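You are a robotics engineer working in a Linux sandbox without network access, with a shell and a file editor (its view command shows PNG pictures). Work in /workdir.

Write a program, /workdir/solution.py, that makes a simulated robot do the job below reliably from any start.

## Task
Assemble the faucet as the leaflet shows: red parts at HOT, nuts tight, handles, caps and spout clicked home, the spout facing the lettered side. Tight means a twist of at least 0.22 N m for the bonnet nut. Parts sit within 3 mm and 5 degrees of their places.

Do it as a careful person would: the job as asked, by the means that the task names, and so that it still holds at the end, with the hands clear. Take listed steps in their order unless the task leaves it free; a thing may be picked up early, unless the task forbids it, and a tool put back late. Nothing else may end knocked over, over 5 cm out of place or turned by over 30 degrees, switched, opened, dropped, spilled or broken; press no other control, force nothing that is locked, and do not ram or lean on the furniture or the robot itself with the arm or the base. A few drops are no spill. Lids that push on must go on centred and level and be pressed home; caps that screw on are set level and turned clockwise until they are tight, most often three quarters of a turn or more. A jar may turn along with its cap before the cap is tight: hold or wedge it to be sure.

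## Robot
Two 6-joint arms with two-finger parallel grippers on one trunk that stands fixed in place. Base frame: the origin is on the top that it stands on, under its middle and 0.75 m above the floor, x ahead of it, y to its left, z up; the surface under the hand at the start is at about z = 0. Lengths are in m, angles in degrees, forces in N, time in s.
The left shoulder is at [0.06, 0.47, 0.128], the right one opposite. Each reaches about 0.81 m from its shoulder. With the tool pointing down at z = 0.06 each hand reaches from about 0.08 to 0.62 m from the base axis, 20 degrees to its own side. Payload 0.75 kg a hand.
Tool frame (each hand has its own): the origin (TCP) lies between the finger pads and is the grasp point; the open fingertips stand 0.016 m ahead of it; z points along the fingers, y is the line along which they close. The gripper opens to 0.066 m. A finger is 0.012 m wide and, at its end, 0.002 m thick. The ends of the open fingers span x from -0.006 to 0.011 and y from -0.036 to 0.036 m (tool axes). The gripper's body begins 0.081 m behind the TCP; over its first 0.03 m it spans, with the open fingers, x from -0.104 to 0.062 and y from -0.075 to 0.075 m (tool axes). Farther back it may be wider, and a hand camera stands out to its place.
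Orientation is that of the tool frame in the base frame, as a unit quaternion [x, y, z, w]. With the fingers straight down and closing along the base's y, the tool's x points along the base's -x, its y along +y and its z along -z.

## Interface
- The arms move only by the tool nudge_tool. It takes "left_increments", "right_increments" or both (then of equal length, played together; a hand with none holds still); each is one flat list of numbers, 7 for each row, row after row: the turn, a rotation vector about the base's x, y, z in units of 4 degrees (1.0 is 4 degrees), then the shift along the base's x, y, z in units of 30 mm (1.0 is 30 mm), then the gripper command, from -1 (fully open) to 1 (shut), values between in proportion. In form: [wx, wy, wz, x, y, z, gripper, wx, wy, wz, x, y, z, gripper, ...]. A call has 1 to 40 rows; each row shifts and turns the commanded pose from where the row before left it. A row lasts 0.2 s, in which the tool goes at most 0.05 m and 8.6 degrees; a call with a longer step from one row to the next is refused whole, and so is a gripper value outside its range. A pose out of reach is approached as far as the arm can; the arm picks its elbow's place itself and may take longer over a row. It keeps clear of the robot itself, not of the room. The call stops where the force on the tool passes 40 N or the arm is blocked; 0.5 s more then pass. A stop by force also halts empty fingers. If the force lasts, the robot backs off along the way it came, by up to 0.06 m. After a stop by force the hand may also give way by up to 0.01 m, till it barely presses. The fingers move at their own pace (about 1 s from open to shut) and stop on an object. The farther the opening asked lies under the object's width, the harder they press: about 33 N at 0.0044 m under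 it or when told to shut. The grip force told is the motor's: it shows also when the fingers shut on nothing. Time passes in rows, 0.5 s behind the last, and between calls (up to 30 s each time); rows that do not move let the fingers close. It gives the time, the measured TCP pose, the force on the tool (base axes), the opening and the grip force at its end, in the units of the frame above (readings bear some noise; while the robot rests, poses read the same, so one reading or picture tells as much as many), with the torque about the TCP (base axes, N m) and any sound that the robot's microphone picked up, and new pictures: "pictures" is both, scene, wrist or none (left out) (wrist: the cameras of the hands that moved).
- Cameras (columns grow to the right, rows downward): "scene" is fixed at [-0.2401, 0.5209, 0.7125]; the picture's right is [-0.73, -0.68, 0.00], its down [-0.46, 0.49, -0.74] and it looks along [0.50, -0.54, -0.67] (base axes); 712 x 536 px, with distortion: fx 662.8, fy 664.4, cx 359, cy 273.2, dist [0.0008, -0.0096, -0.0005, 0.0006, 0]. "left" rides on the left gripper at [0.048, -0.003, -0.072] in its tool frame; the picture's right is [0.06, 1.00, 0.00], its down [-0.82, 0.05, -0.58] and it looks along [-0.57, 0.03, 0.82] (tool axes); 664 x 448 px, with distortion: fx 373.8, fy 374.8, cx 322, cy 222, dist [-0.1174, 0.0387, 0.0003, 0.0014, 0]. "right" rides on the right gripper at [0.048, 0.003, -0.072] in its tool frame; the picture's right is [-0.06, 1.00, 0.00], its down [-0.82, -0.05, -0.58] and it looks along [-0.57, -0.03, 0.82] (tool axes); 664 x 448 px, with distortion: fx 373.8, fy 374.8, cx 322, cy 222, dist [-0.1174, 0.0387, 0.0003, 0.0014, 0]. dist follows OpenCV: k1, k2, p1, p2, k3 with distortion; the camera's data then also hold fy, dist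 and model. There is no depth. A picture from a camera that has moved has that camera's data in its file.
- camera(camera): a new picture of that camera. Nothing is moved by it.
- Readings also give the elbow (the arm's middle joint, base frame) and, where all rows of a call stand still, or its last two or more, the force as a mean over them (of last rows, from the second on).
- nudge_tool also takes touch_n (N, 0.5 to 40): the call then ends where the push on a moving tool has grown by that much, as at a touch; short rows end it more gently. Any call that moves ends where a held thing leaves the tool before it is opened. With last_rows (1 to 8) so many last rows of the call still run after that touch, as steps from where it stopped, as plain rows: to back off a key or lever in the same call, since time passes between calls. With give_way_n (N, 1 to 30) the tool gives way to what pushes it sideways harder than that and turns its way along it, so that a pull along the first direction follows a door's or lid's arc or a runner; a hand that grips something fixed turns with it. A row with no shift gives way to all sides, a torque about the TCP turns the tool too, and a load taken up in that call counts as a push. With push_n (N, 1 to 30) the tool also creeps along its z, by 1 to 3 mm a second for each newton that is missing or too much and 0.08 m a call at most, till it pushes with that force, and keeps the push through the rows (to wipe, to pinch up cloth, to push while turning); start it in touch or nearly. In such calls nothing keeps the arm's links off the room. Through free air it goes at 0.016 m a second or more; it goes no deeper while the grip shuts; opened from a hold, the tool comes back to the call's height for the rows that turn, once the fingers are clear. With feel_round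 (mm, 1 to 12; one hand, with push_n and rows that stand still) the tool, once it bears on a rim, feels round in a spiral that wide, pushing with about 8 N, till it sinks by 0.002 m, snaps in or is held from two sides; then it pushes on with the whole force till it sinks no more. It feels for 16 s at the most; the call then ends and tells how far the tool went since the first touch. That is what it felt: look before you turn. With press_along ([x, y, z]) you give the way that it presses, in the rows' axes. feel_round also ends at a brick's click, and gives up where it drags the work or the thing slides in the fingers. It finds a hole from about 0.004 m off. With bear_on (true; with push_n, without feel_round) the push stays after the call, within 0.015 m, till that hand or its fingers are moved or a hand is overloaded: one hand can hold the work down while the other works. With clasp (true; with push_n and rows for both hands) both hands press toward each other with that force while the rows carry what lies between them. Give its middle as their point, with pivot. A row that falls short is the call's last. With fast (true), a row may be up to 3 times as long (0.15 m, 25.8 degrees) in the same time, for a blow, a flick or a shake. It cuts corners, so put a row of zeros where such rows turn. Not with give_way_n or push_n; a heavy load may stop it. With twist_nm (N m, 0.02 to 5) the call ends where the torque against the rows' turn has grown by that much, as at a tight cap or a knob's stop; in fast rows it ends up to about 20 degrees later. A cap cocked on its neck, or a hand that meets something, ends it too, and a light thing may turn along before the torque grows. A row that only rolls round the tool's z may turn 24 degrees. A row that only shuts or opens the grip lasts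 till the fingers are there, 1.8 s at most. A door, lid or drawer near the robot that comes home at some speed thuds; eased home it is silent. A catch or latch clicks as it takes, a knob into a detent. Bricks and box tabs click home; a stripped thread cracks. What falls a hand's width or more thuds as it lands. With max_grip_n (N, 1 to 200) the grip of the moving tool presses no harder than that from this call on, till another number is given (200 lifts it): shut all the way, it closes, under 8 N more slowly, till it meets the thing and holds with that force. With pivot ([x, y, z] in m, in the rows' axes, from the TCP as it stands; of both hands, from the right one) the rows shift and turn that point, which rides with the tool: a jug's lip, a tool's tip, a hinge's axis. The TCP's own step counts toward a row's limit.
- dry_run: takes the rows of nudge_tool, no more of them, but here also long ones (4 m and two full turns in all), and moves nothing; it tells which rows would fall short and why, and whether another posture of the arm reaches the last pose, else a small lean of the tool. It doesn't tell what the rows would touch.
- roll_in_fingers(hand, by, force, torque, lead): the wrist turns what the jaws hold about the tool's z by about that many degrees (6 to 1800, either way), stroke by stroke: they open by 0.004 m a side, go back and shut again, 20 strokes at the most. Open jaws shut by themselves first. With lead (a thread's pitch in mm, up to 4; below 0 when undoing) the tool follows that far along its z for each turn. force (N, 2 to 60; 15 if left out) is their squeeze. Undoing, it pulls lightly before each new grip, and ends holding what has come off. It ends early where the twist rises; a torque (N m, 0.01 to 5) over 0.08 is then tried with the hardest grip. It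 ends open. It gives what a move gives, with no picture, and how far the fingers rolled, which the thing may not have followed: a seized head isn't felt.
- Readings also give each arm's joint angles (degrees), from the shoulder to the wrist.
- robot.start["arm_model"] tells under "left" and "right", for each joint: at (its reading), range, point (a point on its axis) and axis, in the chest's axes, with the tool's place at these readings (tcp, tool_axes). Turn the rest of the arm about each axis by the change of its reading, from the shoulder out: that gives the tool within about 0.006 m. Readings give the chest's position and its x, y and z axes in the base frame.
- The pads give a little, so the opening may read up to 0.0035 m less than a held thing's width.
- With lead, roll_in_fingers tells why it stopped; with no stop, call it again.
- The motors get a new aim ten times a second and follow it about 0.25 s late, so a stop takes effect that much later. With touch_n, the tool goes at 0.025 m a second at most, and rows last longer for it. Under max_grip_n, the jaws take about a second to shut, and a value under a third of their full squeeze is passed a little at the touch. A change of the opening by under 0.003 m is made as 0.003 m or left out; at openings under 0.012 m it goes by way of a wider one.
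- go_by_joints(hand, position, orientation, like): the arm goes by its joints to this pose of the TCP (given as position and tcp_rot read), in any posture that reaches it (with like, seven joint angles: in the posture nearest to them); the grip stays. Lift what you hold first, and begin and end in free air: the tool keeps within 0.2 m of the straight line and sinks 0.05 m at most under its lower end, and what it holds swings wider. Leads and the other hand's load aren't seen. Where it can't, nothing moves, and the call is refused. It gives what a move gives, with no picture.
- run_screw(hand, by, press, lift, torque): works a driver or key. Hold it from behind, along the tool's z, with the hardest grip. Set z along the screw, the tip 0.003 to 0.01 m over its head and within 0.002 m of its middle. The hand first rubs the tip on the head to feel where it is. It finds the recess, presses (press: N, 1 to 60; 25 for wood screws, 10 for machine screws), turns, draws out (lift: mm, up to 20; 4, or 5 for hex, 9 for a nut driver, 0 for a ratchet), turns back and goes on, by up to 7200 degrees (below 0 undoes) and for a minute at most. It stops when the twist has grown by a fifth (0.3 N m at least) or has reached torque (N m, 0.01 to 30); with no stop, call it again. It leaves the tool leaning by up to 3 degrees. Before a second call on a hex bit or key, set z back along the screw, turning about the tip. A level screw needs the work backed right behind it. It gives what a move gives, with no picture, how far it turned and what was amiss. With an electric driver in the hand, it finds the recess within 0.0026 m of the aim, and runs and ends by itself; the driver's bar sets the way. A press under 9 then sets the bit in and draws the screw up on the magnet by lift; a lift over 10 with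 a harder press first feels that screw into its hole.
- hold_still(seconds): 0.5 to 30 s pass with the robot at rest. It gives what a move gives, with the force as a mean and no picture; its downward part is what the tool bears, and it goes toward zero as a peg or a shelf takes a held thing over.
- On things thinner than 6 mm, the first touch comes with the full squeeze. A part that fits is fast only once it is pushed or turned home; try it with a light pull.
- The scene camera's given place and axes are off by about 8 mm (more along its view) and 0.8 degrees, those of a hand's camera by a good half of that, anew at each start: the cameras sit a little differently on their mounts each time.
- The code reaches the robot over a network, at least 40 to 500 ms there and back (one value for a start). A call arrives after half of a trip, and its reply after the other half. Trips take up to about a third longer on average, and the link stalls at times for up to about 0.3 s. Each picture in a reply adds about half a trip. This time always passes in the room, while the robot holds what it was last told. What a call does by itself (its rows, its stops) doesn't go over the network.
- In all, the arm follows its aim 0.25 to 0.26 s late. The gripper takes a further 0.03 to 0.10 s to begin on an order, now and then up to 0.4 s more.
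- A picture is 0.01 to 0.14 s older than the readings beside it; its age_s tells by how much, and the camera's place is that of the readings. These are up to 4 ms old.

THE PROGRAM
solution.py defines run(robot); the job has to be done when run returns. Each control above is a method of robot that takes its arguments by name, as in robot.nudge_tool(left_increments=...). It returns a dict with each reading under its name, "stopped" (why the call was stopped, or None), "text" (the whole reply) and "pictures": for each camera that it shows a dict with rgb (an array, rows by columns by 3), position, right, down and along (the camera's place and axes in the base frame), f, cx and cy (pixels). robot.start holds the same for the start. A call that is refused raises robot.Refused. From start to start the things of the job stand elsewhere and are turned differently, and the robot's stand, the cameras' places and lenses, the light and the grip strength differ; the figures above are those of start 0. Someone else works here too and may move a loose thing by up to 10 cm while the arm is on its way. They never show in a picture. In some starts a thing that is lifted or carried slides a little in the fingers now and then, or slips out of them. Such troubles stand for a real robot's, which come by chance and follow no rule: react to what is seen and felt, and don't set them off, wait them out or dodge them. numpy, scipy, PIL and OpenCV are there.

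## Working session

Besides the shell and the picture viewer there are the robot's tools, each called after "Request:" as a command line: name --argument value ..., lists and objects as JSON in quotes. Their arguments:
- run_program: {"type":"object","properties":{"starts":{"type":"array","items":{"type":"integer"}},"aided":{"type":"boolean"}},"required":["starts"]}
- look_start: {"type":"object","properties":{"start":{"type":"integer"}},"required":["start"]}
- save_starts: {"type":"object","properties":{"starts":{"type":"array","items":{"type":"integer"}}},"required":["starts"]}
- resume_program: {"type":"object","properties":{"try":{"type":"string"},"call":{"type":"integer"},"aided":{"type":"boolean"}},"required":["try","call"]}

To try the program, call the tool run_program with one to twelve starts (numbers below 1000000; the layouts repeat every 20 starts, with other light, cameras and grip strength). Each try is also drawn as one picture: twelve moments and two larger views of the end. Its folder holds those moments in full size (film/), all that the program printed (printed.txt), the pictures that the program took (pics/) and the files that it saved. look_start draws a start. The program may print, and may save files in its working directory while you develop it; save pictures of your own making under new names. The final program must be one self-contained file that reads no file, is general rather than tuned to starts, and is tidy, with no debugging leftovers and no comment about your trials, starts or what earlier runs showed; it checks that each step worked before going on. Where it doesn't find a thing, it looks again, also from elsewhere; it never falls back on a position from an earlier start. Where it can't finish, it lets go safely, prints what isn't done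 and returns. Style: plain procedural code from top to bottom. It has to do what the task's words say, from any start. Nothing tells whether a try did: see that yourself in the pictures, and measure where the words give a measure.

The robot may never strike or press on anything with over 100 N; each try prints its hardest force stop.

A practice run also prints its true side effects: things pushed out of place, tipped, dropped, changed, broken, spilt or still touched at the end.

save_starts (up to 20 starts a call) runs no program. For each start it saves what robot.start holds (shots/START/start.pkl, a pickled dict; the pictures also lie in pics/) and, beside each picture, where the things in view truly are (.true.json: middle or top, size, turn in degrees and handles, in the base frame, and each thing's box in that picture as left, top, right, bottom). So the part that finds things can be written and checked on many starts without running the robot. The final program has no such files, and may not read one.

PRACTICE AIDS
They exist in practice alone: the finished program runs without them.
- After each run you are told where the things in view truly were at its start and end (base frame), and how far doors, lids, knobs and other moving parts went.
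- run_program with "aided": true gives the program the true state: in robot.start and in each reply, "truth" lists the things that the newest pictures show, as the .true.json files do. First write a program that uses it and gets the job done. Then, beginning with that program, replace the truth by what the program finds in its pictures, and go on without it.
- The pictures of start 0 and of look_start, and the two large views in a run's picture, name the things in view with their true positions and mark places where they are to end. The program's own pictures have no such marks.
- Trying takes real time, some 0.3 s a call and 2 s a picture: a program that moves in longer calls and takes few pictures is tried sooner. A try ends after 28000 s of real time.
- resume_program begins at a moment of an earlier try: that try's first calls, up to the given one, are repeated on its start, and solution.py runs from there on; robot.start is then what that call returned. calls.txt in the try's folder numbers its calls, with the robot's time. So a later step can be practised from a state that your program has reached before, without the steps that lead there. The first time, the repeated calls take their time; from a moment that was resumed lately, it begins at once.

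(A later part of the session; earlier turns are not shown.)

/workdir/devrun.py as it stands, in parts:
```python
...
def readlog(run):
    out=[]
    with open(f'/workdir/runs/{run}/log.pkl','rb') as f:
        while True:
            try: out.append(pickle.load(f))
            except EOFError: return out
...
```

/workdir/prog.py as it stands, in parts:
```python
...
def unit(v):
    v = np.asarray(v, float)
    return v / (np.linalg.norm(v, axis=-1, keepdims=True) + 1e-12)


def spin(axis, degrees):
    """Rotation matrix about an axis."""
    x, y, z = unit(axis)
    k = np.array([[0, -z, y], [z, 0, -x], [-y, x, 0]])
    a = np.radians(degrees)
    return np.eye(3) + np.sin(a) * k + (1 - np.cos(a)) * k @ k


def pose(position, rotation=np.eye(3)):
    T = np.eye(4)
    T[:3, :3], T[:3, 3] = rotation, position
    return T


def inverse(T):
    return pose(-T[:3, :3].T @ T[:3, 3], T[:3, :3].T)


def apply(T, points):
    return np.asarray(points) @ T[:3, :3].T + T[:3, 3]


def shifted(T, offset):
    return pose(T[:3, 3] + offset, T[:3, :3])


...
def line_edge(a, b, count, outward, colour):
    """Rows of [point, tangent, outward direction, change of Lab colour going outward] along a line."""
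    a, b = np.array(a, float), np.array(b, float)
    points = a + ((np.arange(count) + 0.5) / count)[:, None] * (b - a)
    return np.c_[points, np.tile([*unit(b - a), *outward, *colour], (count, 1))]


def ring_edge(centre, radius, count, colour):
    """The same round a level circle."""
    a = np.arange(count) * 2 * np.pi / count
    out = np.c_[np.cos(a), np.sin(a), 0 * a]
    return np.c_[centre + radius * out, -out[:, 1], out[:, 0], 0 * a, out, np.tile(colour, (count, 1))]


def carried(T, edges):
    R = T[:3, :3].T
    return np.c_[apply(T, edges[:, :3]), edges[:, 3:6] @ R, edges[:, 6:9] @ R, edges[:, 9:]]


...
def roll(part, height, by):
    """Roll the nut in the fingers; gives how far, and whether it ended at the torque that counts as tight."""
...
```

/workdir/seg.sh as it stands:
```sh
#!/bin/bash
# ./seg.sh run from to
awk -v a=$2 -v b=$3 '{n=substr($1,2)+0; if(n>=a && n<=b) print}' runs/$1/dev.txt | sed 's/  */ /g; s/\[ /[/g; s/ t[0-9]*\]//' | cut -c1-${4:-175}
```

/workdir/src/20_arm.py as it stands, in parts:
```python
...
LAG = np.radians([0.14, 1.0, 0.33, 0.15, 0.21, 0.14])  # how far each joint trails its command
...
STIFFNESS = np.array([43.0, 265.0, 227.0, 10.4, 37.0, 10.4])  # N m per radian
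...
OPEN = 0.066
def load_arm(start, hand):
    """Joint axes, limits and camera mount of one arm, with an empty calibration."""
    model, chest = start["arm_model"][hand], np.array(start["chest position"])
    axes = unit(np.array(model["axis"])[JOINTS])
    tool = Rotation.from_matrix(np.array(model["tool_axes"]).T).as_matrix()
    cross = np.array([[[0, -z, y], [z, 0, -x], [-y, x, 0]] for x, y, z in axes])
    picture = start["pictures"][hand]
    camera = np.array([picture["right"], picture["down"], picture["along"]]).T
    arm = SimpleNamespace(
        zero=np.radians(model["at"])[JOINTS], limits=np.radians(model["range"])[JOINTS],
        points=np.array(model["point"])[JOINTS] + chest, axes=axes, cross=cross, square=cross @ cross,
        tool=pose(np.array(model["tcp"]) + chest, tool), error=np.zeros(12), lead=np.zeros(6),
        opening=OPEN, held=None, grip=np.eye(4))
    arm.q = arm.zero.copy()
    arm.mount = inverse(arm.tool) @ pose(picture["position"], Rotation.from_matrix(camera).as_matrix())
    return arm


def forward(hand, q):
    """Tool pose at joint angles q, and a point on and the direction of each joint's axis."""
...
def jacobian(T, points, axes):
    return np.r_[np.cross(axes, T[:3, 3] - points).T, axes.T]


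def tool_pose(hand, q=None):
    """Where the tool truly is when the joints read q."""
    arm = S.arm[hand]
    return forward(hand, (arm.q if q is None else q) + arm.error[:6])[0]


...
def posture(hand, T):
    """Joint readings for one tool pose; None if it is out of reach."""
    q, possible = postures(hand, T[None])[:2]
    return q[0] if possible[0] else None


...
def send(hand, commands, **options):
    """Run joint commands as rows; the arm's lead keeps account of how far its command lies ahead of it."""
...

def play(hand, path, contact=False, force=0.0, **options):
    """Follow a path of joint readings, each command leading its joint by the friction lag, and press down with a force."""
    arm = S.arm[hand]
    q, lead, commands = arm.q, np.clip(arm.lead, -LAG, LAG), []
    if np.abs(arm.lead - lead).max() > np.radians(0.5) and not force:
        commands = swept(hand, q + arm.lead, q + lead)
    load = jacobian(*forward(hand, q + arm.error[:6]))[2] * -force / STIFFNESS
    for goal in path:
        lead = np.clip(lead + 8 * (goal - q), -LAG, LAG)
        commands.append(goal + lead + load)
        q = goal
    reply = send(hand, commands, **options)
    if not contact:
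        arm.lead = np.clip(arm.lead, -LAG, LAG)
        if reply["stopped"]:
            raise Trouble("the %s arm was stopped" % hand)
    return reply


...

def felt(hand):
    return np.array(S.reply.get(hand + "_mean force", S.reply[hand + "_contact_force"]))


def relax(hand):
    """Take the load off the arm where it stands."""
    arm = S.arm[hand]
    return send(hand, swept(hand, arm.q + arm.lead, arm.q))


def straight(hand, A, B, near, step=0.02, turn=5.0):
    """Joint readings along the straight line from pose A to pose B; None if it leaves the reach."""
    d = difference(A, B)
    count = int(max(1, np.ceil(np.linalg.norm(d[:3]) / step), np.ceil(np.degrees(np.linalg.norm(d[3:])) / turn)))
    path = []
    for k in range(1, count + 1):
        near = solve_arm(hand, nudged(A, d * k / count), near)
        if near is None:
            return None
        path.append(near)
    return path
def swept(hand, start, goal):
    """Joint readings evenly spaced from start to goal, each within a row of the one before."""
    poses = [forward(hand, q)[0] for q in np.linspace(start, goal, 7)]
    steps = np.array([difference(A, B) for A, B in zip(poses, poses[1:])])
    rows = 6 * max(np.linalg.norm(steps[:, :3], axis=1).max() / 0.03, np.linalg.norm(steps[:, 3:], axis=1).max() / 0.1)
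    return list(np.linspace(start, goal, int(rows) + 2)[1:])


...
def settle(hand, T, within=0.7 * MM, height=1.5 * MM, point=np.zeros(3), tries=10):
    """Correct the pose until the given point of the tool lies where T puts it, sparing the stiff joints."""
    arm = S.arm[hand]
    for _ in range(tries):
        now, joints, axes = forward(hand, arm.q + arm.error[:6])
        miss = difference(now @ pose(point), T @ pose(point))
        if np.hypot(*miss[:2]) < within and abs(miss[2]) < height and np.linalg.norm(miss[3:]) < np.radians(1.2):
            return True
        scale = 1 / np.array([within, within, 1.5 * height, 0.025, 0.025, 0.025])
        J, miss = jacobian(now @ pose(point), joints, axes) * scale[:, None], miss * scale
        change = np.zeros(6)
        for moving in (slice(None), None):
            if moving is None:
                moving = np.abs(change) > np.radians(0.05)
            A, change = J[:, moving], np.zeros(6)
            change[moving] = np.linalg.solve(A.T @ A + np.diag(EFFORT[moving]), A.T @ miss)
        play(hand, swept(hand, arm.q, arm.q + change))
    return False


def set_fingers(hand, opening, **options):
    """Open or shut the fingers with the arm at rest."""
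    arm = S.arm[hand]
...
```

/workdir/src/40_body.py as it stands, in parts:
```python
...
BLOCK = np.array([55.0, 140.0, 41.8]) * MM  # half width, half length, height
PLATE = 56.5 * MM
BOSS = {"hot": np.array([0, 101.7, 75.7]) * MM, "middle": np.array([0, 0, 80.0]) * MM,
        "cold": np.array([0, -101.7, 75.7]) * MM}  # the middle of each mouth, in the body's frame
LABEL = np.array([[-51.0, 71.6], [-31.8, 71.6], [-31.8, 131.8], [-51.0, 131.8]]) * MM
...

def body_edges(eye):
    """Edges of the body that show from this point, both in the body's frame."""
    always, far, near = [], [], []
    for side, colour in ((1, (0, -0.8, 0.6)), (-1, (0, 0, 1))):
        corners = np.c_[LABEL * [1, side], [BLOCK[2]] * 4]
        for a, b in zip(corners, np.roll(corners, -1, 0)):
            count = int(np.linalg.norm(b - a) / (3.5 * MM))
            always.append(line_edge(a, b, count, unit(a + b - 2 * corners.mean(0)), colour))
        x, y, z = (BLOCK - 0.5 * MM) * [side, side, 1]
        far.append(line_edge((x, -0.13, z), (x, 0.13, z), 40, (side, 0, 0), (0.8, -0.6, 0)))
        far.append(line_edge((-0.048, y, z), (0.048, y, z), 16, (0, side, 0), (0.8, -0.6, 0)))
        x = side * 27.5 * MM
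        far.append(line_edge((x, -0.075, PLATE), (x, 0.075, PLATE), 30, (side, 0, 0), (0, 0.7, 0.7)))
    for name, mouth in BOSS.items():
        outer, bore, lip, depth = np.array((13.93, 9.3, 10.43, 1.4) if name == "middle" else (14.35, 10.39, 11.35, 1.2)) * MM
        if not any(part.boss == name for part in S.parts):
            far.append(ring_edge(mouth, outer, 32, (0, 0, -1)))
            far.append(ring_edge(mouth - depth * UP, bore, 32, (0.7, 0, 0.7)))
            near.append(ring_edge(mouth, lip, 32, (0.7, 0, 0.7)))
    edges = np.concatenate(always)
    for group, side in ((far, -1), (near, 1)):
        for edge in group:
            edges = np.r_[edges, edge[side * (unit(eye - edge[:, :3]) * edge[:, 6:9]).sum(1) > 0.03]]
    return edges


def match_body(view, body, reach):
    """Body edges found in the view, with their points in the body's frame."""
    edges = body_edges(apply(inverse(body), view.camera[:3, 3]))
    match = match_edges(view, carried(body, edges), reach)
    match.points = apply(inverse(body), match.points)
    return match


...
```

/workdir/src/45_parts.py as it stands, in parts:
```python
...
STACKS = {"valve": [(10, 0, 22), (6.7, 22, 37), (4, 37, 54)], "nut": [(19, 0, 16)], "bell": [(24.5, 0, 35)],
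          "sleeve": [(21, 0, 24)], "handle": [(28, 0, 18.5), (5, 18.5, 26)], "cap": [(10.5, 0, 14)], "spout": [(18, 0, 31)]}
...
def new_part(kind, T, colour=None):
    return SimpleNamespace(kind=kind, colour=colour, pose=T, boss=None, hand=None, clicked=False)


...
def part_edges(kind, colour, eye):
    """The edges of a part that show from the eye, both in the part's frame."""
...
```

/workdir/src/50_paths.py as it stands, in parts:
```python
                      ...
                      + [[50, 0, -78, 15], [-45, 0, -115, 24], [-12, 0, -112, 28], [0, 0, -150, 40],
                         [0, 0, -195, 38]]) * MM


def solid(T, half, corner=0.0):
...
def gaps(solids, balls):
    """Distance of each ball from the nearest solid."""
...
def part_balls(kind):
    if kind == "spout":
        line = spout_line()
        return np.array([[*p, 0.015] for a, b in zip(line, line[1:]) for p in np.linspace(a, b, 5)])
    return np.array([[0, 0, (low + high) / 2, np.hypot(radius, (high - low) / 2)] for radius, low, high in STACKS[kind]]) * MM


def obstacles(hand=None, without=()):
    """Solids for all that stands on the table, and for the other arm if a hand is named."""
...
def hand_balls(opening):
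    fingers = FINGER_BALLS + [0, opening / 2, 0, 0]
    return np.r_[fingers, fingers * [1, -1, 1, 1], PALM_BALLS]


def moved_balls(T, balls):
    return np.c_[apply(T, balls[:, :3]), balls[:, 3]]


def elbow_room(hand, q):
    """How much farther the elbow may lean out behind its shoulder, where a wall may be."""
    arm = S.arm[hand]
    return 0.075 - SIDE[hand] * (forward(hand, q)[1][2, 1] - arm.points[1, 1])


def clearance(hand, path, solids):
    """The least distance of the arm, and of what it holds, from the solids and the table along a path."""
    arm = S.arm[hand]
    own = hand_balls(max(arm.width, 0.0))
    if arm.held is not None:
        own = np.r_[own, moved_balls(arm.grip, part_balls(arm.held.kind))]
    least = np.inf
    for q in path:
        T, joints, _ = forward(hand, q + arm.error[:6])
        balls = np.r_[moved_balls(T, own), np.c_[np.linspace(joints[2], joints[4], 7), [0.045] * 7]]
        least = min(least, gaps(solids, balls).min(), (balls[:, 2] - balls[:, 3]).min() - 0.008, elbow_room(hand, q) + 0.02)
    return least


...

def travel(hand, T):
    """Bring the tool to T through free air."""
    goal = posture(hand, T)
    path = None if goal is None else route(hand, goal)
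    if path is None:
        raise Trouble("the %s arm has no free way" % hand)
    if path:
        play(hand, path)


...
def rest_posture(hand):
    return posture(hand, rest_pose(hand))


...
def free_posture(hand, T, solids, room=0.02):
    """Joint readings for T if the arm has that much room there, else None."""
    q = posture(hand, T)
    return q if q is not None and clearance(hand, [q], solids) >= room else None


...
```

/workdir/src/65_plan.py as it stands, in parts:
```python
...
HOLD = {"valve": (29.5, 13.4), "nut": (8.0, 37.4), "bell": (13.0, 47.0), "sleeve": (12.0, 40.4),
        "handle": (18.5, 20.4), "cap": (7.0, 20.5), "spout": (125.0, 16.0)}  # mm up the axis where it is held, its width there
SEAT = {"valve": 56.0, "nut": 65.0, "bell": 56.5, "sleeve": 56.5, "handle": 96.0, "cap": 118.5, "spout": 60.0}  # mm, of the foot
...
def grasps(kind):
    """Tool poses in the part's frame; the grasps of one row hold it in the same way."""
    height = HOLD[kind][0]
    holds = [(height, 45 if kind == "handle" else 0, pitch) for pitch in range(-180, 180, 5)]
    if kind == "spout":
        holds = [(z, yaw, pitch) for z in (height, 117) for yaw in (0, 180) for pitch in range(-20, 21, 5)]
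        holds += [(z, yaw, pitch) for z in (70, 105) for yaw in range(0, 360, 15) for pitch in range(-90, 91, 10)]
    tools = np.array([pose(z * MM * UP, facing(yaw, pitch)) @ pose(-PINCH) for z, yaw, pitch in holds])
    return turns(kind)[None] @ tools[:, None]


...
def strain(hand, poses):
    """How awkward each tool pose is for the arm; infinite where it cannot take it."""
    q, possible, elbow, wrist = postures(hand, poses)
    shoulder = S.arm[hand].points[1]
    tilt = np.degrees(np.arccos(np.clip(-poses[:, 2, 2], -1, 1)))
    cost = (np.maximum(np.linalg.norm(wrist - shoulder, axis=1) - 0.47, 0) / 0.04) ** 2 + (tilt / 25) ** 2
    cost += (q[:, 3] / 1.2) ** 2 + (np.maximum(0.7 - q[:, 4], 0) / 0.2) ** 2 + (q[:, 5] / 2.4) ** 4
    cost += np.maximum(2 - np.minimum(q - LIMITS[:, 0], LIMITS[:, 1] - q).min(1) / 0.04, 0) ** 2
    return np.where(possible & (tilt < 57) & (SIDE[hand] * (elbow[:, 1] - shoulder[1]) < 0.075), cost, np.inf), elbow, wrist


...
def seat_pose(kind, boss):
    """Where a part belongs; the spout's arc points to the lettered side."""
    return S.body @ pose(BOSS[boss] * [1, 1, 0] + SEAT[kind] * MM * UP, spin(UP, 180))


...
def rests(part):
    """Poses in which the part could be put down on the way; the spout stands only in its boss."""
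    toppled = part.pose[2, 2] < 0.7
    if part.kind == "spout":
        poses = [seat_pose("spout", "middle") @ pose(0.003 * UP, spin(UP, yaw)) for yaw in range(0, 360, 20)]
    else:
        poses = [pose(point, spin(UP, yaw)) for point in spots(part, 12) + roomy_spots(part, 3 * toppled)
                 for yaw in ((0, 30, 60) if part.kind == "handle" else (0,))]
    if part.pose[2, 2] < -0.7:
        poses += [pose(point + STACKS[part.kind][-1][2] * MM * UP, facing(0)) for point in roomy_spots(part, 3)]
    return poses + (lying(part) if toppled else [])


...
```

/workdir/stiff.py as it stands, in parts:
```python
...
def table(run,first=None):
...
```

View /workdir/tmp/a.png

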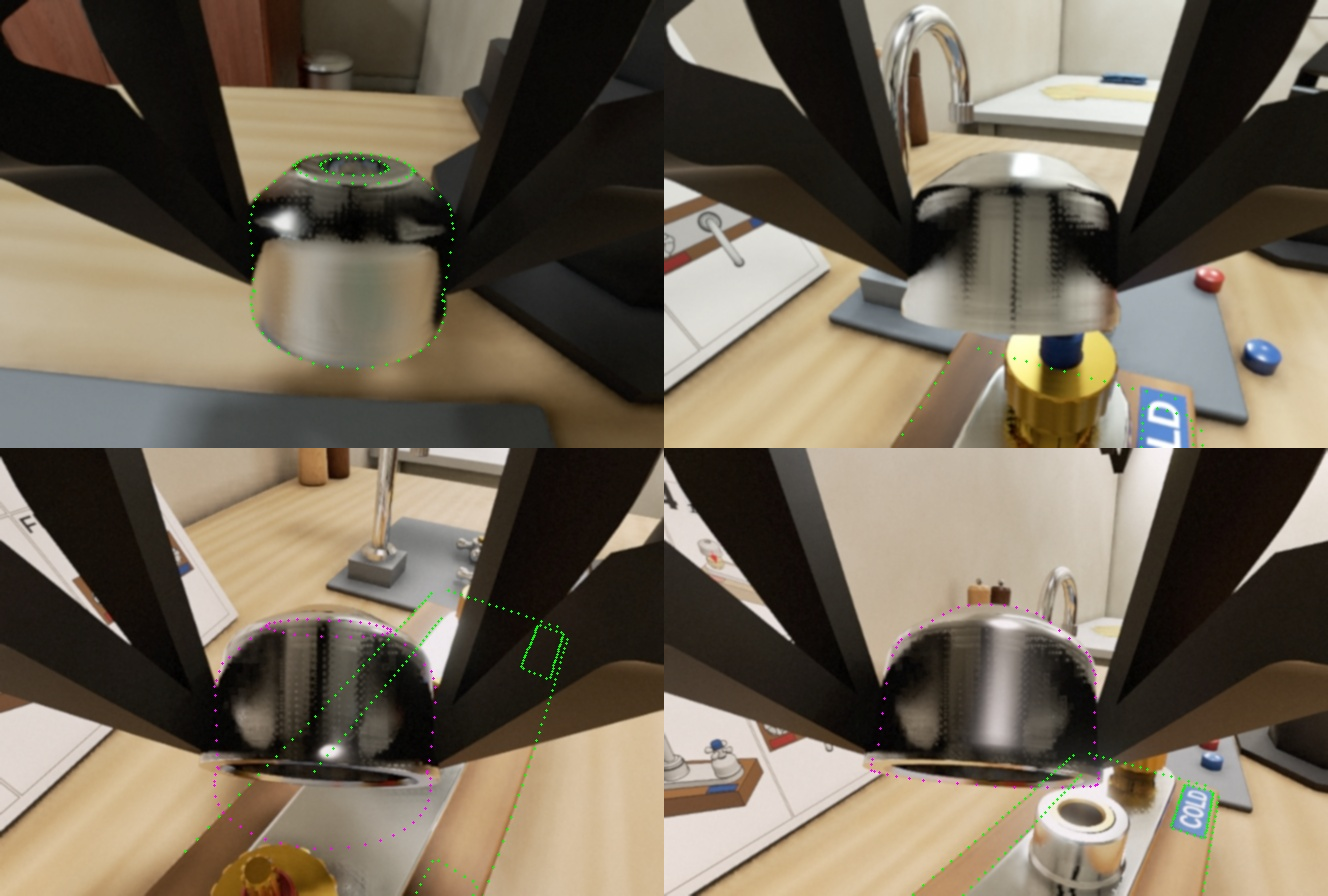

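```bash
cd /workdir; ./seg.sh 025_start1 975 1500 150 | grep -v "sink\|body\|>>" | head -40; tail -5 runs/025_start1/printed.txt | cut -c1-600; python3 - <<'EOF'
import sys; sys.path.insert(0,'/workdir')
from devrun import *
L=readlog('025_start1')
last={}
for d in L:
    for t in d.get('truth') or []:
        if 'hot index' in t['name'] or t['name']=='faucet body': last[t['name']]=(d['n'],t)
print(last)
EOF
```

```text
[995 measure red cap 0.11 [-1.3 -2.21 8.44 0.53 -0.36 -0. ] [-21, -23, -17, -18, -20, -20] TRUTH d[-190.9 323.5 -114.4] tilt 90 yaw 35.0
[995 TROUBLE the red cap is not on its place measure < mount < insist
[1024 after search missing []
[1024 TROUBLE no cap is found within reach fetch < mount < insist
[1054 after search missing []
[1054 TROUBLE no cap is found within reach fetch < mount < insist
[1114 after search missing [('cap', 'red')]
[1114 TROUBLE no cap is found within reach fetch < mount < insist
[1170 after search missing [('cap', 'red')]
[1170 TROUBLE no cap is found within reach fetch < mount < insist
[1226 after search missing [('cap', 'red')]
[1226 TROUBLE no cap is found within reach fetch < mount < insist
[1282 after search missing [('cap', 'red')]
[1282 TROUBLE no cap is found within reach fetch < mount < insist
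[1338 after search missing [('cap', 'red')]
[1338 TROUBLE no cap is found within reach fetch < mount < insist
[1339 END 3
Stopped, because no cap is found within reach. Not done: cap (hot), cap (cold), spout (middle).
{'faucet body': (1339, {'name': 'faucet body', 'centre': [0.304, -0.065, 0.04], 'size': [0.28, 0.11, 0.08], 'yaw': -88.0, 'tilt': 0, 'foot_top_z': [0.0, 0.08]}), 'hot index cap': (1339, {'name': 'hot index cap', 'centre': [0.111, 0.362, 0.01], 'size': [0.021, 0.021, 0.014], 'yaw': -51.0, 'tilt': 90, 'foot_top_z': [-0.003, 0.023]})}
```

```bash
cd /workdir; ./seg.sh 025_start19 1175 1500 170 | grep -v "sink\|>>" | head -40; grep -h "slipped\|left the" runs/025_*/dev.txt | cut -c1-160; grep -h "not where" runs/025_*/dev.txt | cut -c1-100 | wc -l
```

```text
[1194 body 0.88 228 [-0.04 0.08 0.04 0. 0.01 -0.1 ]
[1194 measure blue cap 0.88 [0.01 -0.53 0.22 0.5 0.18 -0. ] [37, 37, 37, 8, 6, -16] TRUTH d[-0. 0.7 -0.5] tilt 0 yaw -51.0
[1194 RESULT blue cap cold True 0.2 0.6 0.0
[1194 CHECKPOINT step11 1194
[1194 PLAN spout middle right 29.4 tilt 40 at [439. -190. 10.] to [313. 28. 63.]
[1196 TROUBLE the right arm has no free way travel < approach < fetch < mount < insist
[1196 PLAN spout middle right 31.0 tilt 27 at [439. -190. 10.] to [313. 28. 63.]
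[1200 refit spout 0.66 [0.27 0.03 -0.65 0.43 -0.07 -0.1 ] tilt 3 TRUTH d[0.8 2.2 1.7] tilt 3
[1206 at grasp [-0.21 -0.66 0.24 0.37 -0.18 -0.12] F[0.8 0.4 1.8] M[-0.02 0.06 -0.05] w35.7 g0.1
[1207 shut [-0.2 -0.66 -0.07 0.38 -0.07 0.19] F[0.1 0.1 4.7] M[0.01 -0.01 0.01] w16.2 g30.4
[1209 held 0.65 firm [0.81 0.08 -0.12 -0.56 0.57 -0.45] [68, 54, 52, 13] F[-0.3 -1.8 -4.9] M[0.19 -0.04 0.04] w16.2 g29.6 TRUTH d[0.6 1.9 1.4] tilt 2 vs 3
[1212 held 0.61 firm [0.06 -0.15 -0.05 0.67 -0.18 0.26] [58, 32, 42, 41] F[4.5 5.2 -0.5] M[-0.16 -0.02 0.06] w16.2 g30.6 TRUTH d[0.4 0.6 1.1] tilt 4 vs 4
[1212 body 0.66 29 [0.24 -4.01 -0. -0. -0. 0.14]
[1214 body 0.87 131 [0.51 -0.99 0.07 -0.05 -0.04 0.09]
[1216 held 0.53 firm [0.89 0.04 -0.12 -0.62 0.64 -0.94] [43, 17, 19, 34] F[3.5 5.6 0.4] M[-0.17 0.02 0.01] w16.2 g30.3 TRUTH d[0.9 -0.3 1.8] tilt 3 vs 3
[1216 body 0.61 31 [0.07 -0.67 -0. -0. -0. 0.06]
[1218 body 0.9 129 [-0.13 0.27 0. 0. 0. -0.01]
[1220 held 0.64 firm [0.47 0.1 -0.13 -0.22 0.11 -0.25] [65, 2, 44, 46] F[2.4 4.1 0.2] M[-0.17 0.01 0.01] w16.2 g29.9 TRUTH d[1.1 1.3 1.3] tilt 3 vs 2
[1220 body 0.53 30 [-0.09 -0.67 -0. -0. -0. 0.2 ]
[1222 body 0.88 131 [0.33 -0.15 -0.02 -0.01 0.01 -0.08]
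[1224 held 0.61 firm [0.24 -0.05 -0.12 0.15 0. 0.07] [60, -7, -5, 45] F[3.6 5.4 -0.6] M[-0.17 0. 0.03] w16.2 g29.9 TRUTH d[0.8 1.4 1.3] tilt 3 vs 2
[1224 body 0.71 28 [-0.37 -6.82 -0.01 -0. -0. 0.22]
[1226 body 0.89 129 [-0.21 0.01 0. -0. 0. 0.08]
[1228 held 0.57 firm [0.31 0. -0.1 0.11 0.08 0.23] [51, 7, 11, -9] F[2.9 5.4 -0.7] M[-0.13 -0.03 0.01] w16.2 g30.4 TRUTH d[0.4 1.2 0.8] tilt 3 vs 2
[1228 body 0.75 28 [-0.25 -6.68 -0.01 -0. -0. 0.06]
[1230 body 0.91 128 [-0.01 -0.49 -0.03 -0.01 0. 0.02]
[1230 TROUBLE the spout cannot be brought over its place hover < seat < fetch < mount < insist
[1236 down [0.44 0.87 19.28 0.25 -0.19 0.33] F[0. -0.6 0.9] M[0.03 -0.15 -0.04] w16.2 g29.9
[1243 after search missing []
[1243 PLAN spout middle left 11.9 tilt 47 at [501. 391. 23.] to None
[1248 refit spout 0.06 [4.43 -9.16 -0.92 2.31 -1.54 -1.3 ] tilt 89 TRUTH d[53.9 -465.2 -1.3] tilt 93
[1248 TROUBLE the spout is not where it was refit < approach < fetch < mount < insist
[1252 after search missing []
[1252 PLAN spout middle left 18.8 tilt 39 at [432. -142. 17.] to None
[1256 refit spout 0.25 [-11.47 -14.99 0.89 -2.47 -1.45 -0.6 ] tilt 91 TRUTH d[5.6 2.8 -1.6] tilt 93
[1256 TROUBLE the spout is not where it was refit < approach < fetch < mount < insist
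[1263 after search missing []
[1263 TROUBLE no spout is found within reach fetch < mount < insist
[1268 after search missing []
[1268 PLAN spout middle left 38.3 tilt 14 at [556. 470. 20.] to [430. 406. 26.]
[644 t1190]    >> nudge_tool stopped in row 22 (left hand): the held thing left the tool; the commanded pose is now the thud
[644 t1190] TROUBLE the bell slipped out of the fingers check_grip < send < play < travel < set_down < recover
[779 t1362]    >> nudge_tool stopped in row 3 (left hand): the held thing left the tool; the commanded pose is now the  None
[779 t1362] TROUBLE the handle slipped out of the fingers check_grip < send < play < glide < take < fetch
15
```

```bash
cd /workdir; grep -h "rolled\|roll_in" runs/025_start{0,1,5}/dev.txt | sed 's/  */ /g; s/\[ /[/g' | cut -c1-150 | head -48; grep -h "RESULT.*\(spout\|handle\)" runs/025_*/dev.txt
```

```text
[241 t403] rolled 360.0 4 [0.08 -0.43 2.65 0.73 0.13 1.19] F[-1.6 1.9 -0.9] M[-0.08 -0.05 -0.01] w57.4 g0.1
[248 t440] rolled 360.0 4 [0.1 -0.18 0.41 0.03 0.26 0.84] F[-0.6 0.5 0. ] M[-0.04 -0.06 0. ] w57.4 g0.2
[258 t480] rolled 360.0 4 [-1.08 0.22 -11.66 -1.66 -0.19 1.65] F[0.3 -0.2 -0.5] M[-0.08 0. -0.01] w57.0 g0.0
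[266 t502] >> roll_in_fingers the twist at the wrist rose to the torque asked for None
[266 t502] rolled 29.0 2 [0.29 2.88 -2.8 0.56 0.57 -34.01] F[0.5 1.8 -0.1] M[0.06 0.01 -0.01] w56.8 g0.0
[277 t529] >> roll_in_fingers the twist at the wrist rose to the torque asked for None
[277 t529] rolled 27.0 2 [-0.02 -1.37 -4.42 -1.23 -0.92 -29.34] F[-1.4 1. -0.2] M[-0.07 -0.03 -0.03] w56.8 g0.0
[385 t698] rolled 360.0 4 [-0.4 -0.38 -3.43 -1.5 0.63 2.15] F[-0.6 0.4 0.1] M[0.1 -0.06 0.01] w57.2 g0.1
[396 t739] rolled 360.0 4 [-0.65 -1.74 -6.37 1.13 -0.67 1.46] F[1.3 1.4 -0.5] M[-0.04 0. -0.01] w57.1 g0.1
[403 t776] rolled 360.0 4 [-0.09 -1.41 -0.45 -1.05 -0.14 1.34] F[-0.2 0.6 -0.5] M[-0.06 -0.02 -0.05] w57.0 g0.0
[411 t797] >> roll_in_fingers the twist at the wrist rose to the torque asked for None
[411 t797] rolled 17.0 2 [0.19 -0.34 -1.49 0.01 -0.27 -26.18] F[0.5 0.9 0.3] M[-0.04 0.01 0.02] w55.8 g0.1
[418 t818] >> roll_in_fingers the twist at the wrist rose to the torque asked for None
[418 t818] rolled 0.0 2 [-0.53 -0.86 -1.93 -0.41 -0.02 -7.53] F[-0.8 -0.4 -0.6] M[-0.02 0.01 0.02] w56.8 g0.1
[303 t547] rolled 360.0 4 [0.31 -1.17 -7.87 -1.04 -0.06 1.25] F[0.4 1.2 -0.2] M[0.03 0.01 -0.03] w66.0 g0.1
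[315 t596] rolled 360.0 4 [-1.62 0.88 -12.41 -2.19 -0.79 1.44] F[0. -1.3 0.2] M[0.02 0.01 0. ] w66.0 g0.0
[324 t636] rolled 360.0 4 [-1.75 1.37 -9.35 0.36 -0. 1.24] F[0. -1.9 0.4] M[0.08 0.02 0.06] w56.7 g0.1
[333 t669] >> roll_in_fingers the force on the tool changed by as much as was asked; the commanded pose is now the measu None
[333 t669] rolled 126.0 2 [7.19 -10.05 12.73 1.26 -0.28 -88.61] F[-2.1 3.6 -1.1] M[-0.09 -0.08 0.01] w66.0 g0.0
[349 t703] >> roll_in_fingers the twist at the wrist rose to the torque asked for None
[349 t703] rolled 26.0 2 [-0.43 0.53 2.66 0.26 0.14 -28.23] F[-0.4 0.5 -0.8] M[0.04 -0.04 0. ] w56.9 g0.0
[365 t741] >> roll_in_fingers the twist at the wrist rose to the torque asked for None
[365 t741] rolled 34.0 2 [-0.1 0.3 -11.31 -0.55 -0.92 -36.13] F[-0.4 0. -0.1] M[-0.01 0. -0.02] w65.8 g0.1
[446 t895] rolled 360.0 4 [0.22 -0.67 1.96 -0.65 0.37 1.53] F[-2.2 -2.2 -0.6] M[0.02 -0.09 0. ] w56.9 g0.0
[456 t936] rolled 360.0 4 [-0.78 -2.29 -9.99 0.9 -0.54 1.02] F[0.8 0.4 0.1] M[0.03 -0.05 0.01] w56.7 g0.0
[467 t978] rolled 360.0 4 [-0.8 -2.54 -8.77 1.35 -1.1 1.3 ] F[0.9 1.6 -0.5] M[-0.09 0.01 0.01] w56.7 g0.1
[474 t999] >> roll_in_fingers the twist at the wrist rose to the torque asked for None
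[474 t999] rolled 17.0 2 [-0.13 -1.56 -1.32 -0.33 0. -23.47] F[1.2 0.2 1. ] M[-0.07 0.1 -0.02] w55.9 g0.1
[485 t1051] >> roll_in_fingers the twist at the wrist rose to the torque asked for None
[485 t1051] rolled 231.0 5 [-2.42 -2.8 -8.8 1.24 -0.43 -29.56] F[0.6 0.1 -0.7] M[0.05 0.01 -0.05] w56.7 g0.0
[492 t1074] >> roll_in_fingers the twist at the wrist rose to the torque asked for None
[492 t1074] rolled 26.0 2 [0.56 -1.72 1.05 -0.98 -0.06 -26.11] F[-0.7 -1.2 -0.2] M[0.02 -0.02 0.01] w55.9 g0.1
[229 t417] >> roll_in_fingers the force on the tool changed by as much as was asked; the commanded pose is now the measu None
[229 t417] rolled 150.0 2 [1.21 1.59 -15.63 1.08 0.64 -70.18] F[-0.4 -1.4 0.4] M[0.06 -0.04 -0.03] w65.9 g0.1
[239 t460] rolled 360.0 4 [0.18 -0.81 -10.58 1.51 -0.58 1.51] F[-0.1 -1.2 0. ] M[0.04 -0.01 0. ] w56.6 g0.0
[249 t502] rolled 360.0 4 [-0.66 -1. -10.72 0.15 -0.62 1.14] F[1.3 2. -0.6] M[-0.08 0. -0.02] w55.8 g0.1
[263 t566] rolled 360.0 4 [2.74 1.6 -11.65 0.54 -2.45 90.08] F[2.1 2.4 3.8] M[-0.01 0.01 0.06] w65.5 g0.0
[278 t601] >> roll_in_fingers the twist at the wrist rose to the torque asked for None
[278 t601] rolled 85.0 2 [-2.74 -2.34 -1.69 -0.69 0.09 -25.03] F[0.7 1.6 -0.3] M[-0.08 0.05 0. ] w56.6 g0.0
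[289 t674] >> roll_in_fingers the force on the tool changed by as much as was asked; the commanded pose is now the measu None
[289 t674] rolled 196.0 3 [12.37 -21.06 -11.81 1.29 -0.28 15.07] F[-1.1 -1.9 -0.4] M[0.08 -0.02 0.02] w65.5 g0.1
[303 t718] >> roll_in_fingers the grip shut on nothing None
[303 t718] rolled 89.0 3 [-15.19 11.94 3.13 -0.21 0.85 -92.53] F[-0.6 0.3 -0.3] M[0.06 0. -0.02] w0.0 g25.9
[314 t759] >> roll_in_fingers the twist at the wrist rose to the torque asked for None
[314 t759] rolled 8.0 2 [1.77 2.04 -7.06 2.5 -1.52 -14.21] F[1.7 -1.5 -0.6] M[0. 0. 0.] w65.9 g0.2
[324 t797] >> roll_in_fingers the twist at the wrist rose to the torque asked for None
[324 t797] rolled 25.0 2 [2.4 1.18 -2.59 2.02 -0.16 -34.68] F[-0.3 -0.3 -0.3] M[0.01 0. 0.02] w65.9 g0.1
[408 t953] rolled 360.0 4 [-0.52 -0.63 -7.01 1.59 -1.51 1.96] F[1.4 1.2 -0.3] M[-0.02 -0.01 0.03] w56.9 g0.0
[1047 t1805] RESULT handle hot True 0.5 1.3 -1.1
[1155 t1948] RESULT handle cold True 1.4 0.3 -0.4
[1299 t2167] RESULT spout middle True 1.0 0.5 1.2
[855 t1560] RESULT handle hot True 0.8 1.9 -0.3
[906 t1630] RESULT handle cold True 0.7 0.7 -1.8
[850 t1469] RESULT handle hot True 0.1 1.0 -0.5
[898 t1537] RESULT handle cold True 1.0 0.8 -0.7
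[884 t1370] RESULT handle hot True 1.2 1.4 0.2
[926 t1426] RESULT handle cold True 0.7 1.7 -0.5
[973 t1872] RESULT handle hot True 1.3 0.9 -0.6
[1037 t1959] RESULT handle cold True 0.8 1.1 -1.0
[1264 t2279] RESULT spout middle False 1.1 2.0 0.5
[1301 t2330] RESULT spout middle True 0.1 0.6 -0.3
```

```bash
cd /workdir; mkdir -p bak && cp -r src bak/src_025 && python3 - <<'EOF'
import re
def sub(f,a,b):
    s=open(f).read(); assert s.count(a)==1,(f,a,s.count(a)); open(f,'w').write(s.replace(a,b))
f='src/20_arm.py'
sub(f,'''def play(hand, path, contact=False, force=0.0, **options):
    """Follow a path of joint readings, each command leading its joint by the friction lag, and press down with a force."""
    arm = S.arm[hand]
    q, lead, commands = arm.q, np.clip(arm.lead, -LAG, LAG), []
    if np.abs(arm.lead - lead).max() > np.radians(0.5) and not force:
        commands = swept(hand, q + arm.lead, q + lead)
    load = jacobian(*forward(hand, q + arm.error[:6]))[2] * -force / STIFFNESS
    for goal in path:
        lead = np.clip(lead + 8 * (goal - q), -LAG, LAG)
        commands.append(goal + lead + load)
''','''def play(hand, path, contact=False, **options):
    """Follow a path of joint readings, each command leading its joint by the friction lag."""
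    arm = S.arm[hand]
    q, lead, commands = arm.q, np.clip(arm.lead, -LAG, LAG), []
    if np.abs(arm.lead - lead).max() > np.radians(0.5):
        commands = swept(hand, q + arm.lead, q + lead)
    for goal in path:
        lead = np.clip(lead + 8 * (goal - q), -LAG, LAG)
        commands.append(goal + lead)
''')
sub(f,'''def felt(hand):
    return np.array(S.reply.get(hand + "_mean force", S.reply[hand + "_contact_force"]))


def relax(hand):
    """Take the load off the arm where it stands."""
    arm = S.arm[hand]
    return send(hand, swept(hand, arm.q + arm.lead, arm.q))
''','''def felt(hand):
    """The force with which the tool presses down."""
    return S.reply.get(hand + "_mean force", S.reply[hand + "_contact_force"])[2]


def press_lead(hand):
    """How far each joint's command must lead it for each newton with which the tool presses down."""
    arm = S.arm[hand]
    return -jacobian(*forward(hand, arm.q + arm.error[:6]))[2] / STIFFNESS


def relax(hand):
    """Take the load off the arm where it stands."""
    arm = S.arm[hand]
    for _ in range(3):
        send(hand, swept(hand, arm.q + arm.lead, arm.q))
        if felt(hand) < 6:
            return
        arm.lead = felt(hand) * press_lead(hand)
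''')
sub(f,'''        play(hand, swept(hand, arm.q, arm.q + change))
    return False
''','''        play(hand, swept(hand, arm.q, arm.q + change))
        if felt(hand) > 7:
            relax(hand)
            break
    return False
''')
sub(f,'"""Correct the pose until the given point of the tool lies where T puts it, sparing the stiff joints."""','"""Correct the pose, sparing the stiff joints, until this point of the tool lies where T puts it or something is met."""')
sub(f,'opening=OPEN, held=None, grip=np.eye(4))','opening=OPEN, held=None, grip=np.eye(4), first_grip=np.eye(4))')

f='src/40_body.py'
s=open(f).read()
a=s.index('def body_edges(eye):'); b=s.index('def match_body(')
s=s[:a]+'''def turned_to(eye, edge, side):
    """The points of an edge whose outer side is turned to the eye (1) or away from it (-1)."""
    return edge[side * (unit(eye - edge[:, :3]) * edge[:, 6:9]).sum(1) > 0.03]


def landmarks(eye):
    """Edges of the labels, the open bosses and the parts fixed on the others, and the eye, in the body's frame."""
    edges = []
    for side, colour in ((1, (0, -0.8, 0.6)), (-1, (0, 0, 1))):
        corners = np.c_[LABEL * [1, side], [BLOCK[2]] * 4]
        for a, b in zip(corners, np.roll(corners, -1, 0)):
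            count = int(np.linalg.norm(b - a) / (3.5 * MM))
            edges.append(line_edge(a, b, count, unit(a + b - 2 * corners.mean(0)), colour))
    for name, mouth in BOSS.items():
        outer, bore, lip, depth = np.array((13.93, 9.3, 10.43, 1.4) if name == "middle" else (14.35, 10.39, 11.35, 1.2)) * MM
        stack = sorted((part for part in S.parts if part.boss == name and part.kind != "sleeve"), key=lambda part: SEAT[part.kind])
        if not stack:
            edges += [turned_to(eye, ring_edge(mouth, outer, 32, (0, 0, -1)), -1),
                      turned_to(eye, ring_edge(mouth - depth * UP, bore, 32, (0.7, 0, 0.7)), -1),
                      turned_to(eye, ring_edge(mouth, lip, 32, (0.7, 0, 0.7)), 1)]
        covers = [SEAT[part.kind] + STACKS[part.kind][-1][2] for part in stack if part.kind in ("nut", "bell")]
        for part in [part for part in stack if part.kind in ("valve", "handle", "cap", "spout")][-1:]:
            if part.done and part.kind != "spout":
                T = inverse(S.body) @ seat_pose(part.kind, name)
                own = carried(T, part_edges(part.kind, part.colour, apply(inverse(T), eye)))
                edges.append(own[(own[:, 2] > max([76.5, *covers]) * MM) & (np.linalg.norm(own[:, :2] - mouth[:2], axis=1) < 0.011)])
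    return np.concatenate(edges)


def body_edges(eye):
    """Edges of the body that show from this point, both in the body's frame."""
    edges = []
    for side in (1, -1):
        x, y, z = (BLOCK - 0.5 * MM) * [side, side, 1]
        edges += [line_edge((x, -0.13, z), (x, 0.13, z), 40, (side, 0, 0), (0.8, -0.6, 0)),
                  line_edge((-0.048, y, z), (0.048, y, z), 16, (0, side, 0), (0.8, -0.6, 0)),
                  line_edge((side * 0.0275, -0.075, PLATE), (side * 0.0275, 0.075, PLATE), 30, (side, 0, 0), (0, 0.7, 0.7))]
    return np.r_[landmarks(eye), turned_to(eye, np.concatenate(edges), -1)]


'''+s[b:]
open(f,'w').write(s)
sub('src/45_parts.py','boss=None, hand=None, clicked=False)','boss=None, hand=None, clicked=False, done=False)')

f='src/50_paths.py'
s=open(f).read()
a=s.index('def clearance(hand, path, solids):'); b=s.index('def travel(')
s=s[:a]+'''def clearance(hand, q, solids):
    """The least distance of the arm, and of what it holds, from the solids and the table."""
    arm = S.arm[hand]
    own = hand_balls(max(arm.width, 0.0))
    if arm.held is not None:
        own = np.r_[own, moved_balls(arm.grip, part_balls(arm.held.kind))]
    T, joints, _ = forward(hand, q + arm.error[:6])
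    balls = np.r_[moved_balls(T, own), np.c_[np.linspace(joints[2], joints[4], 7), [0.045] * 7]]
    elbow = ELBOW_OUT + 0.02 - SIDE[hand] * (joints[2, 1] - joints[1, 1])
    return min(gaps(solids, balls).min(), (balls[:, 2] - balls[:, 3]).min() - 0.008, elbow)


def raised(hand, q, height, drift):
    """Joint readings with the tool lifted to this height and shifted by the drift, drawn in as far as the reach requires."""
    T = tool_pose(hand, q)
    if height < T[2, 3] + 0.01:
        return q
    T = shifted(T, [*drift, height - T[2, 3]])
    out = T[:3, 3] - 0.2 * T[:3, 2] - S.arm[hand].points[1]
    excess = np.hypot(*out[:2]) - np.sqrt(max(0.585 ** 2 - out[2] ** 2, 0.01))
    high = posture(hand, shifted(T, -max(excess, 0.0) * unit(out * [1, 1, 0])))
    return q if high is None or np.abs(high - q).max() > np.pi / 2 else high


def ways(hand, goal, drifts):
    """Paths of joint readings to the goal, each higher than the one before."""
    start = S.arm[hand].q
    far = np.linalg.norm(tool_pose(hand)[:2, 3] - tool_pose(hand, goal)[:2, 3]) > 0.09
    for height in (0.0, 0.1, 0.14, 0.18, 0.22, 0.26, 0.3)[int(far):]:
        first, last = raised(hand, start, height, drifts[0]), raised(hand, goal, height, drifts[1])
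        for stops in ([first, last], [first, rest_posture(hand), last])[:1 + (height > 0.25)]:
            legs = [swept(hand, a, b) + [b] for a, b in zip([start] + stops, stops + [goal]) if np.abs(a - b).max() > 1e-6]
            yield sum(legs, [])[:-1] or [goal]


def route(hand, goal):
    """A path to the goal that comes near things only at its ends; None if there is none."""
    solids, ends = obstacles(hand), (S.arm[hand].q, goal)
    rooms = np.array([clearance(hand, q, solids) for q in ends]) - 0.002
    points = np.array([tool_pose(hand, q)[:3, 3] for q in ends])
    for drifts in [np.zeros((2, 2)), *np.random.default_rng(0).uniform(-0.1, 0.1, (10, 2, 2))]:
        passable = []
        for path in ways(hand, goal, drifts):
            room = np.array([clearance(hand, q, solids) for q in path])
            away = np.linalg.norm(np.array([tool_pose(hand, q)[None, :3, 3] for q in path]) - points, axis=2)
            lack = (np.minimum((rooms + 0.4 * away).min(1), 0.03) - room).max()
            if lack <= 0:
                return path
            if room.min() > min(*rooms, 0.006):
                passable.append((lack + 2e-4 * len(path), path))
        if passable:
            return min(passable, key=lambda way: way[0])[1]
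    return None


'''+s[b:]
s=s.replace('''def elbow_room(hand, q):
    """How much farther the elbow may lean out behind its shoulder, where a wall may be."""
    arm = S.arm[hand]
    return 0.075 - SIDE[hand] * (forward(hand, q)[1][2, 1] - arm.points[1, 1])


''','')
s=s.replace('''[0, 0, -195, 38]]) * MM
''','''[0, 0, -195, 38]]) * MM
ELBOW_OUT = 0.075  # how far an elbow may lean out beyond its shoulder, where a wall may be
''')
s=s.replace('''    if path:
        play(hand, path)
''','''    play(hand, path)
''')
s=s.replace('clearance(hand, [q], solids) >= room','clearance(hand, q, solids) >= room')
open(f,'w').write(s)

f='src/65_plan.py'
sub(f,'shoulder[1]) < 0.075)','shoulder[1]) < ELBOW_OUT)')
sub(f,'"handle": (18.5, 20.4)','"handle": (20.0, 20.4)')
sub(f,'''    holds = [(height, 45 if kind == "handle" else 0, pitch) for pitch in range(-180, 180, 5)]
''','''    holds = [(height + 2 * (kind == "cap") * np.cos(np.radians(pitch)), 45 * (kind == "handle"), pitch) for pitch in range(-180, 180, 5)]
''')
sub(f,'seat_pose("spout", "middle") @ pose(0.003 * UP, spin(UP, yaw))','seat_pose("spout", "middle") @ pose([0, 0, 0], spin(UP, yaw))')
EOF
grep -n "clearance(\|felt(" src/*.py
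```

```text
src/20_arm.py:170:def felt(hand):
src/20_arm.py:186:        if felt(hand) < 6:
src/20_arm.py:188:        arm.lead = felt(hand) * press_lead(hand)
src/20_arm.py:237:        if felt(hand) > 7:
src/50_paths.py:75:def clearance(hand, q, solids):
src/50_paths.py:113:    rooms = np.array([clearance(hand, q, solids) for q in ends]) - 0.002
src/50_paths.py:118:            room = np.array([clearance(hand, q, solids) for q in path])
src/50_paths.py:161:    return q if q is not None and clearance(hand, q, solids) >= room else None
src/75_mount.py:80:        if reply["stopped"] or height < -0.004 or max(force, felt(hand)[2] - 6) > (hardest if height < 0.007 else 12):
src/90_main.py:111:            if clearance(hand, [arm.q], obstacles(hand)) < 0.01:
src/90_main.py:117:        if clearance(hand, [arm.q], obstacles(hand)) < 0.005:
```

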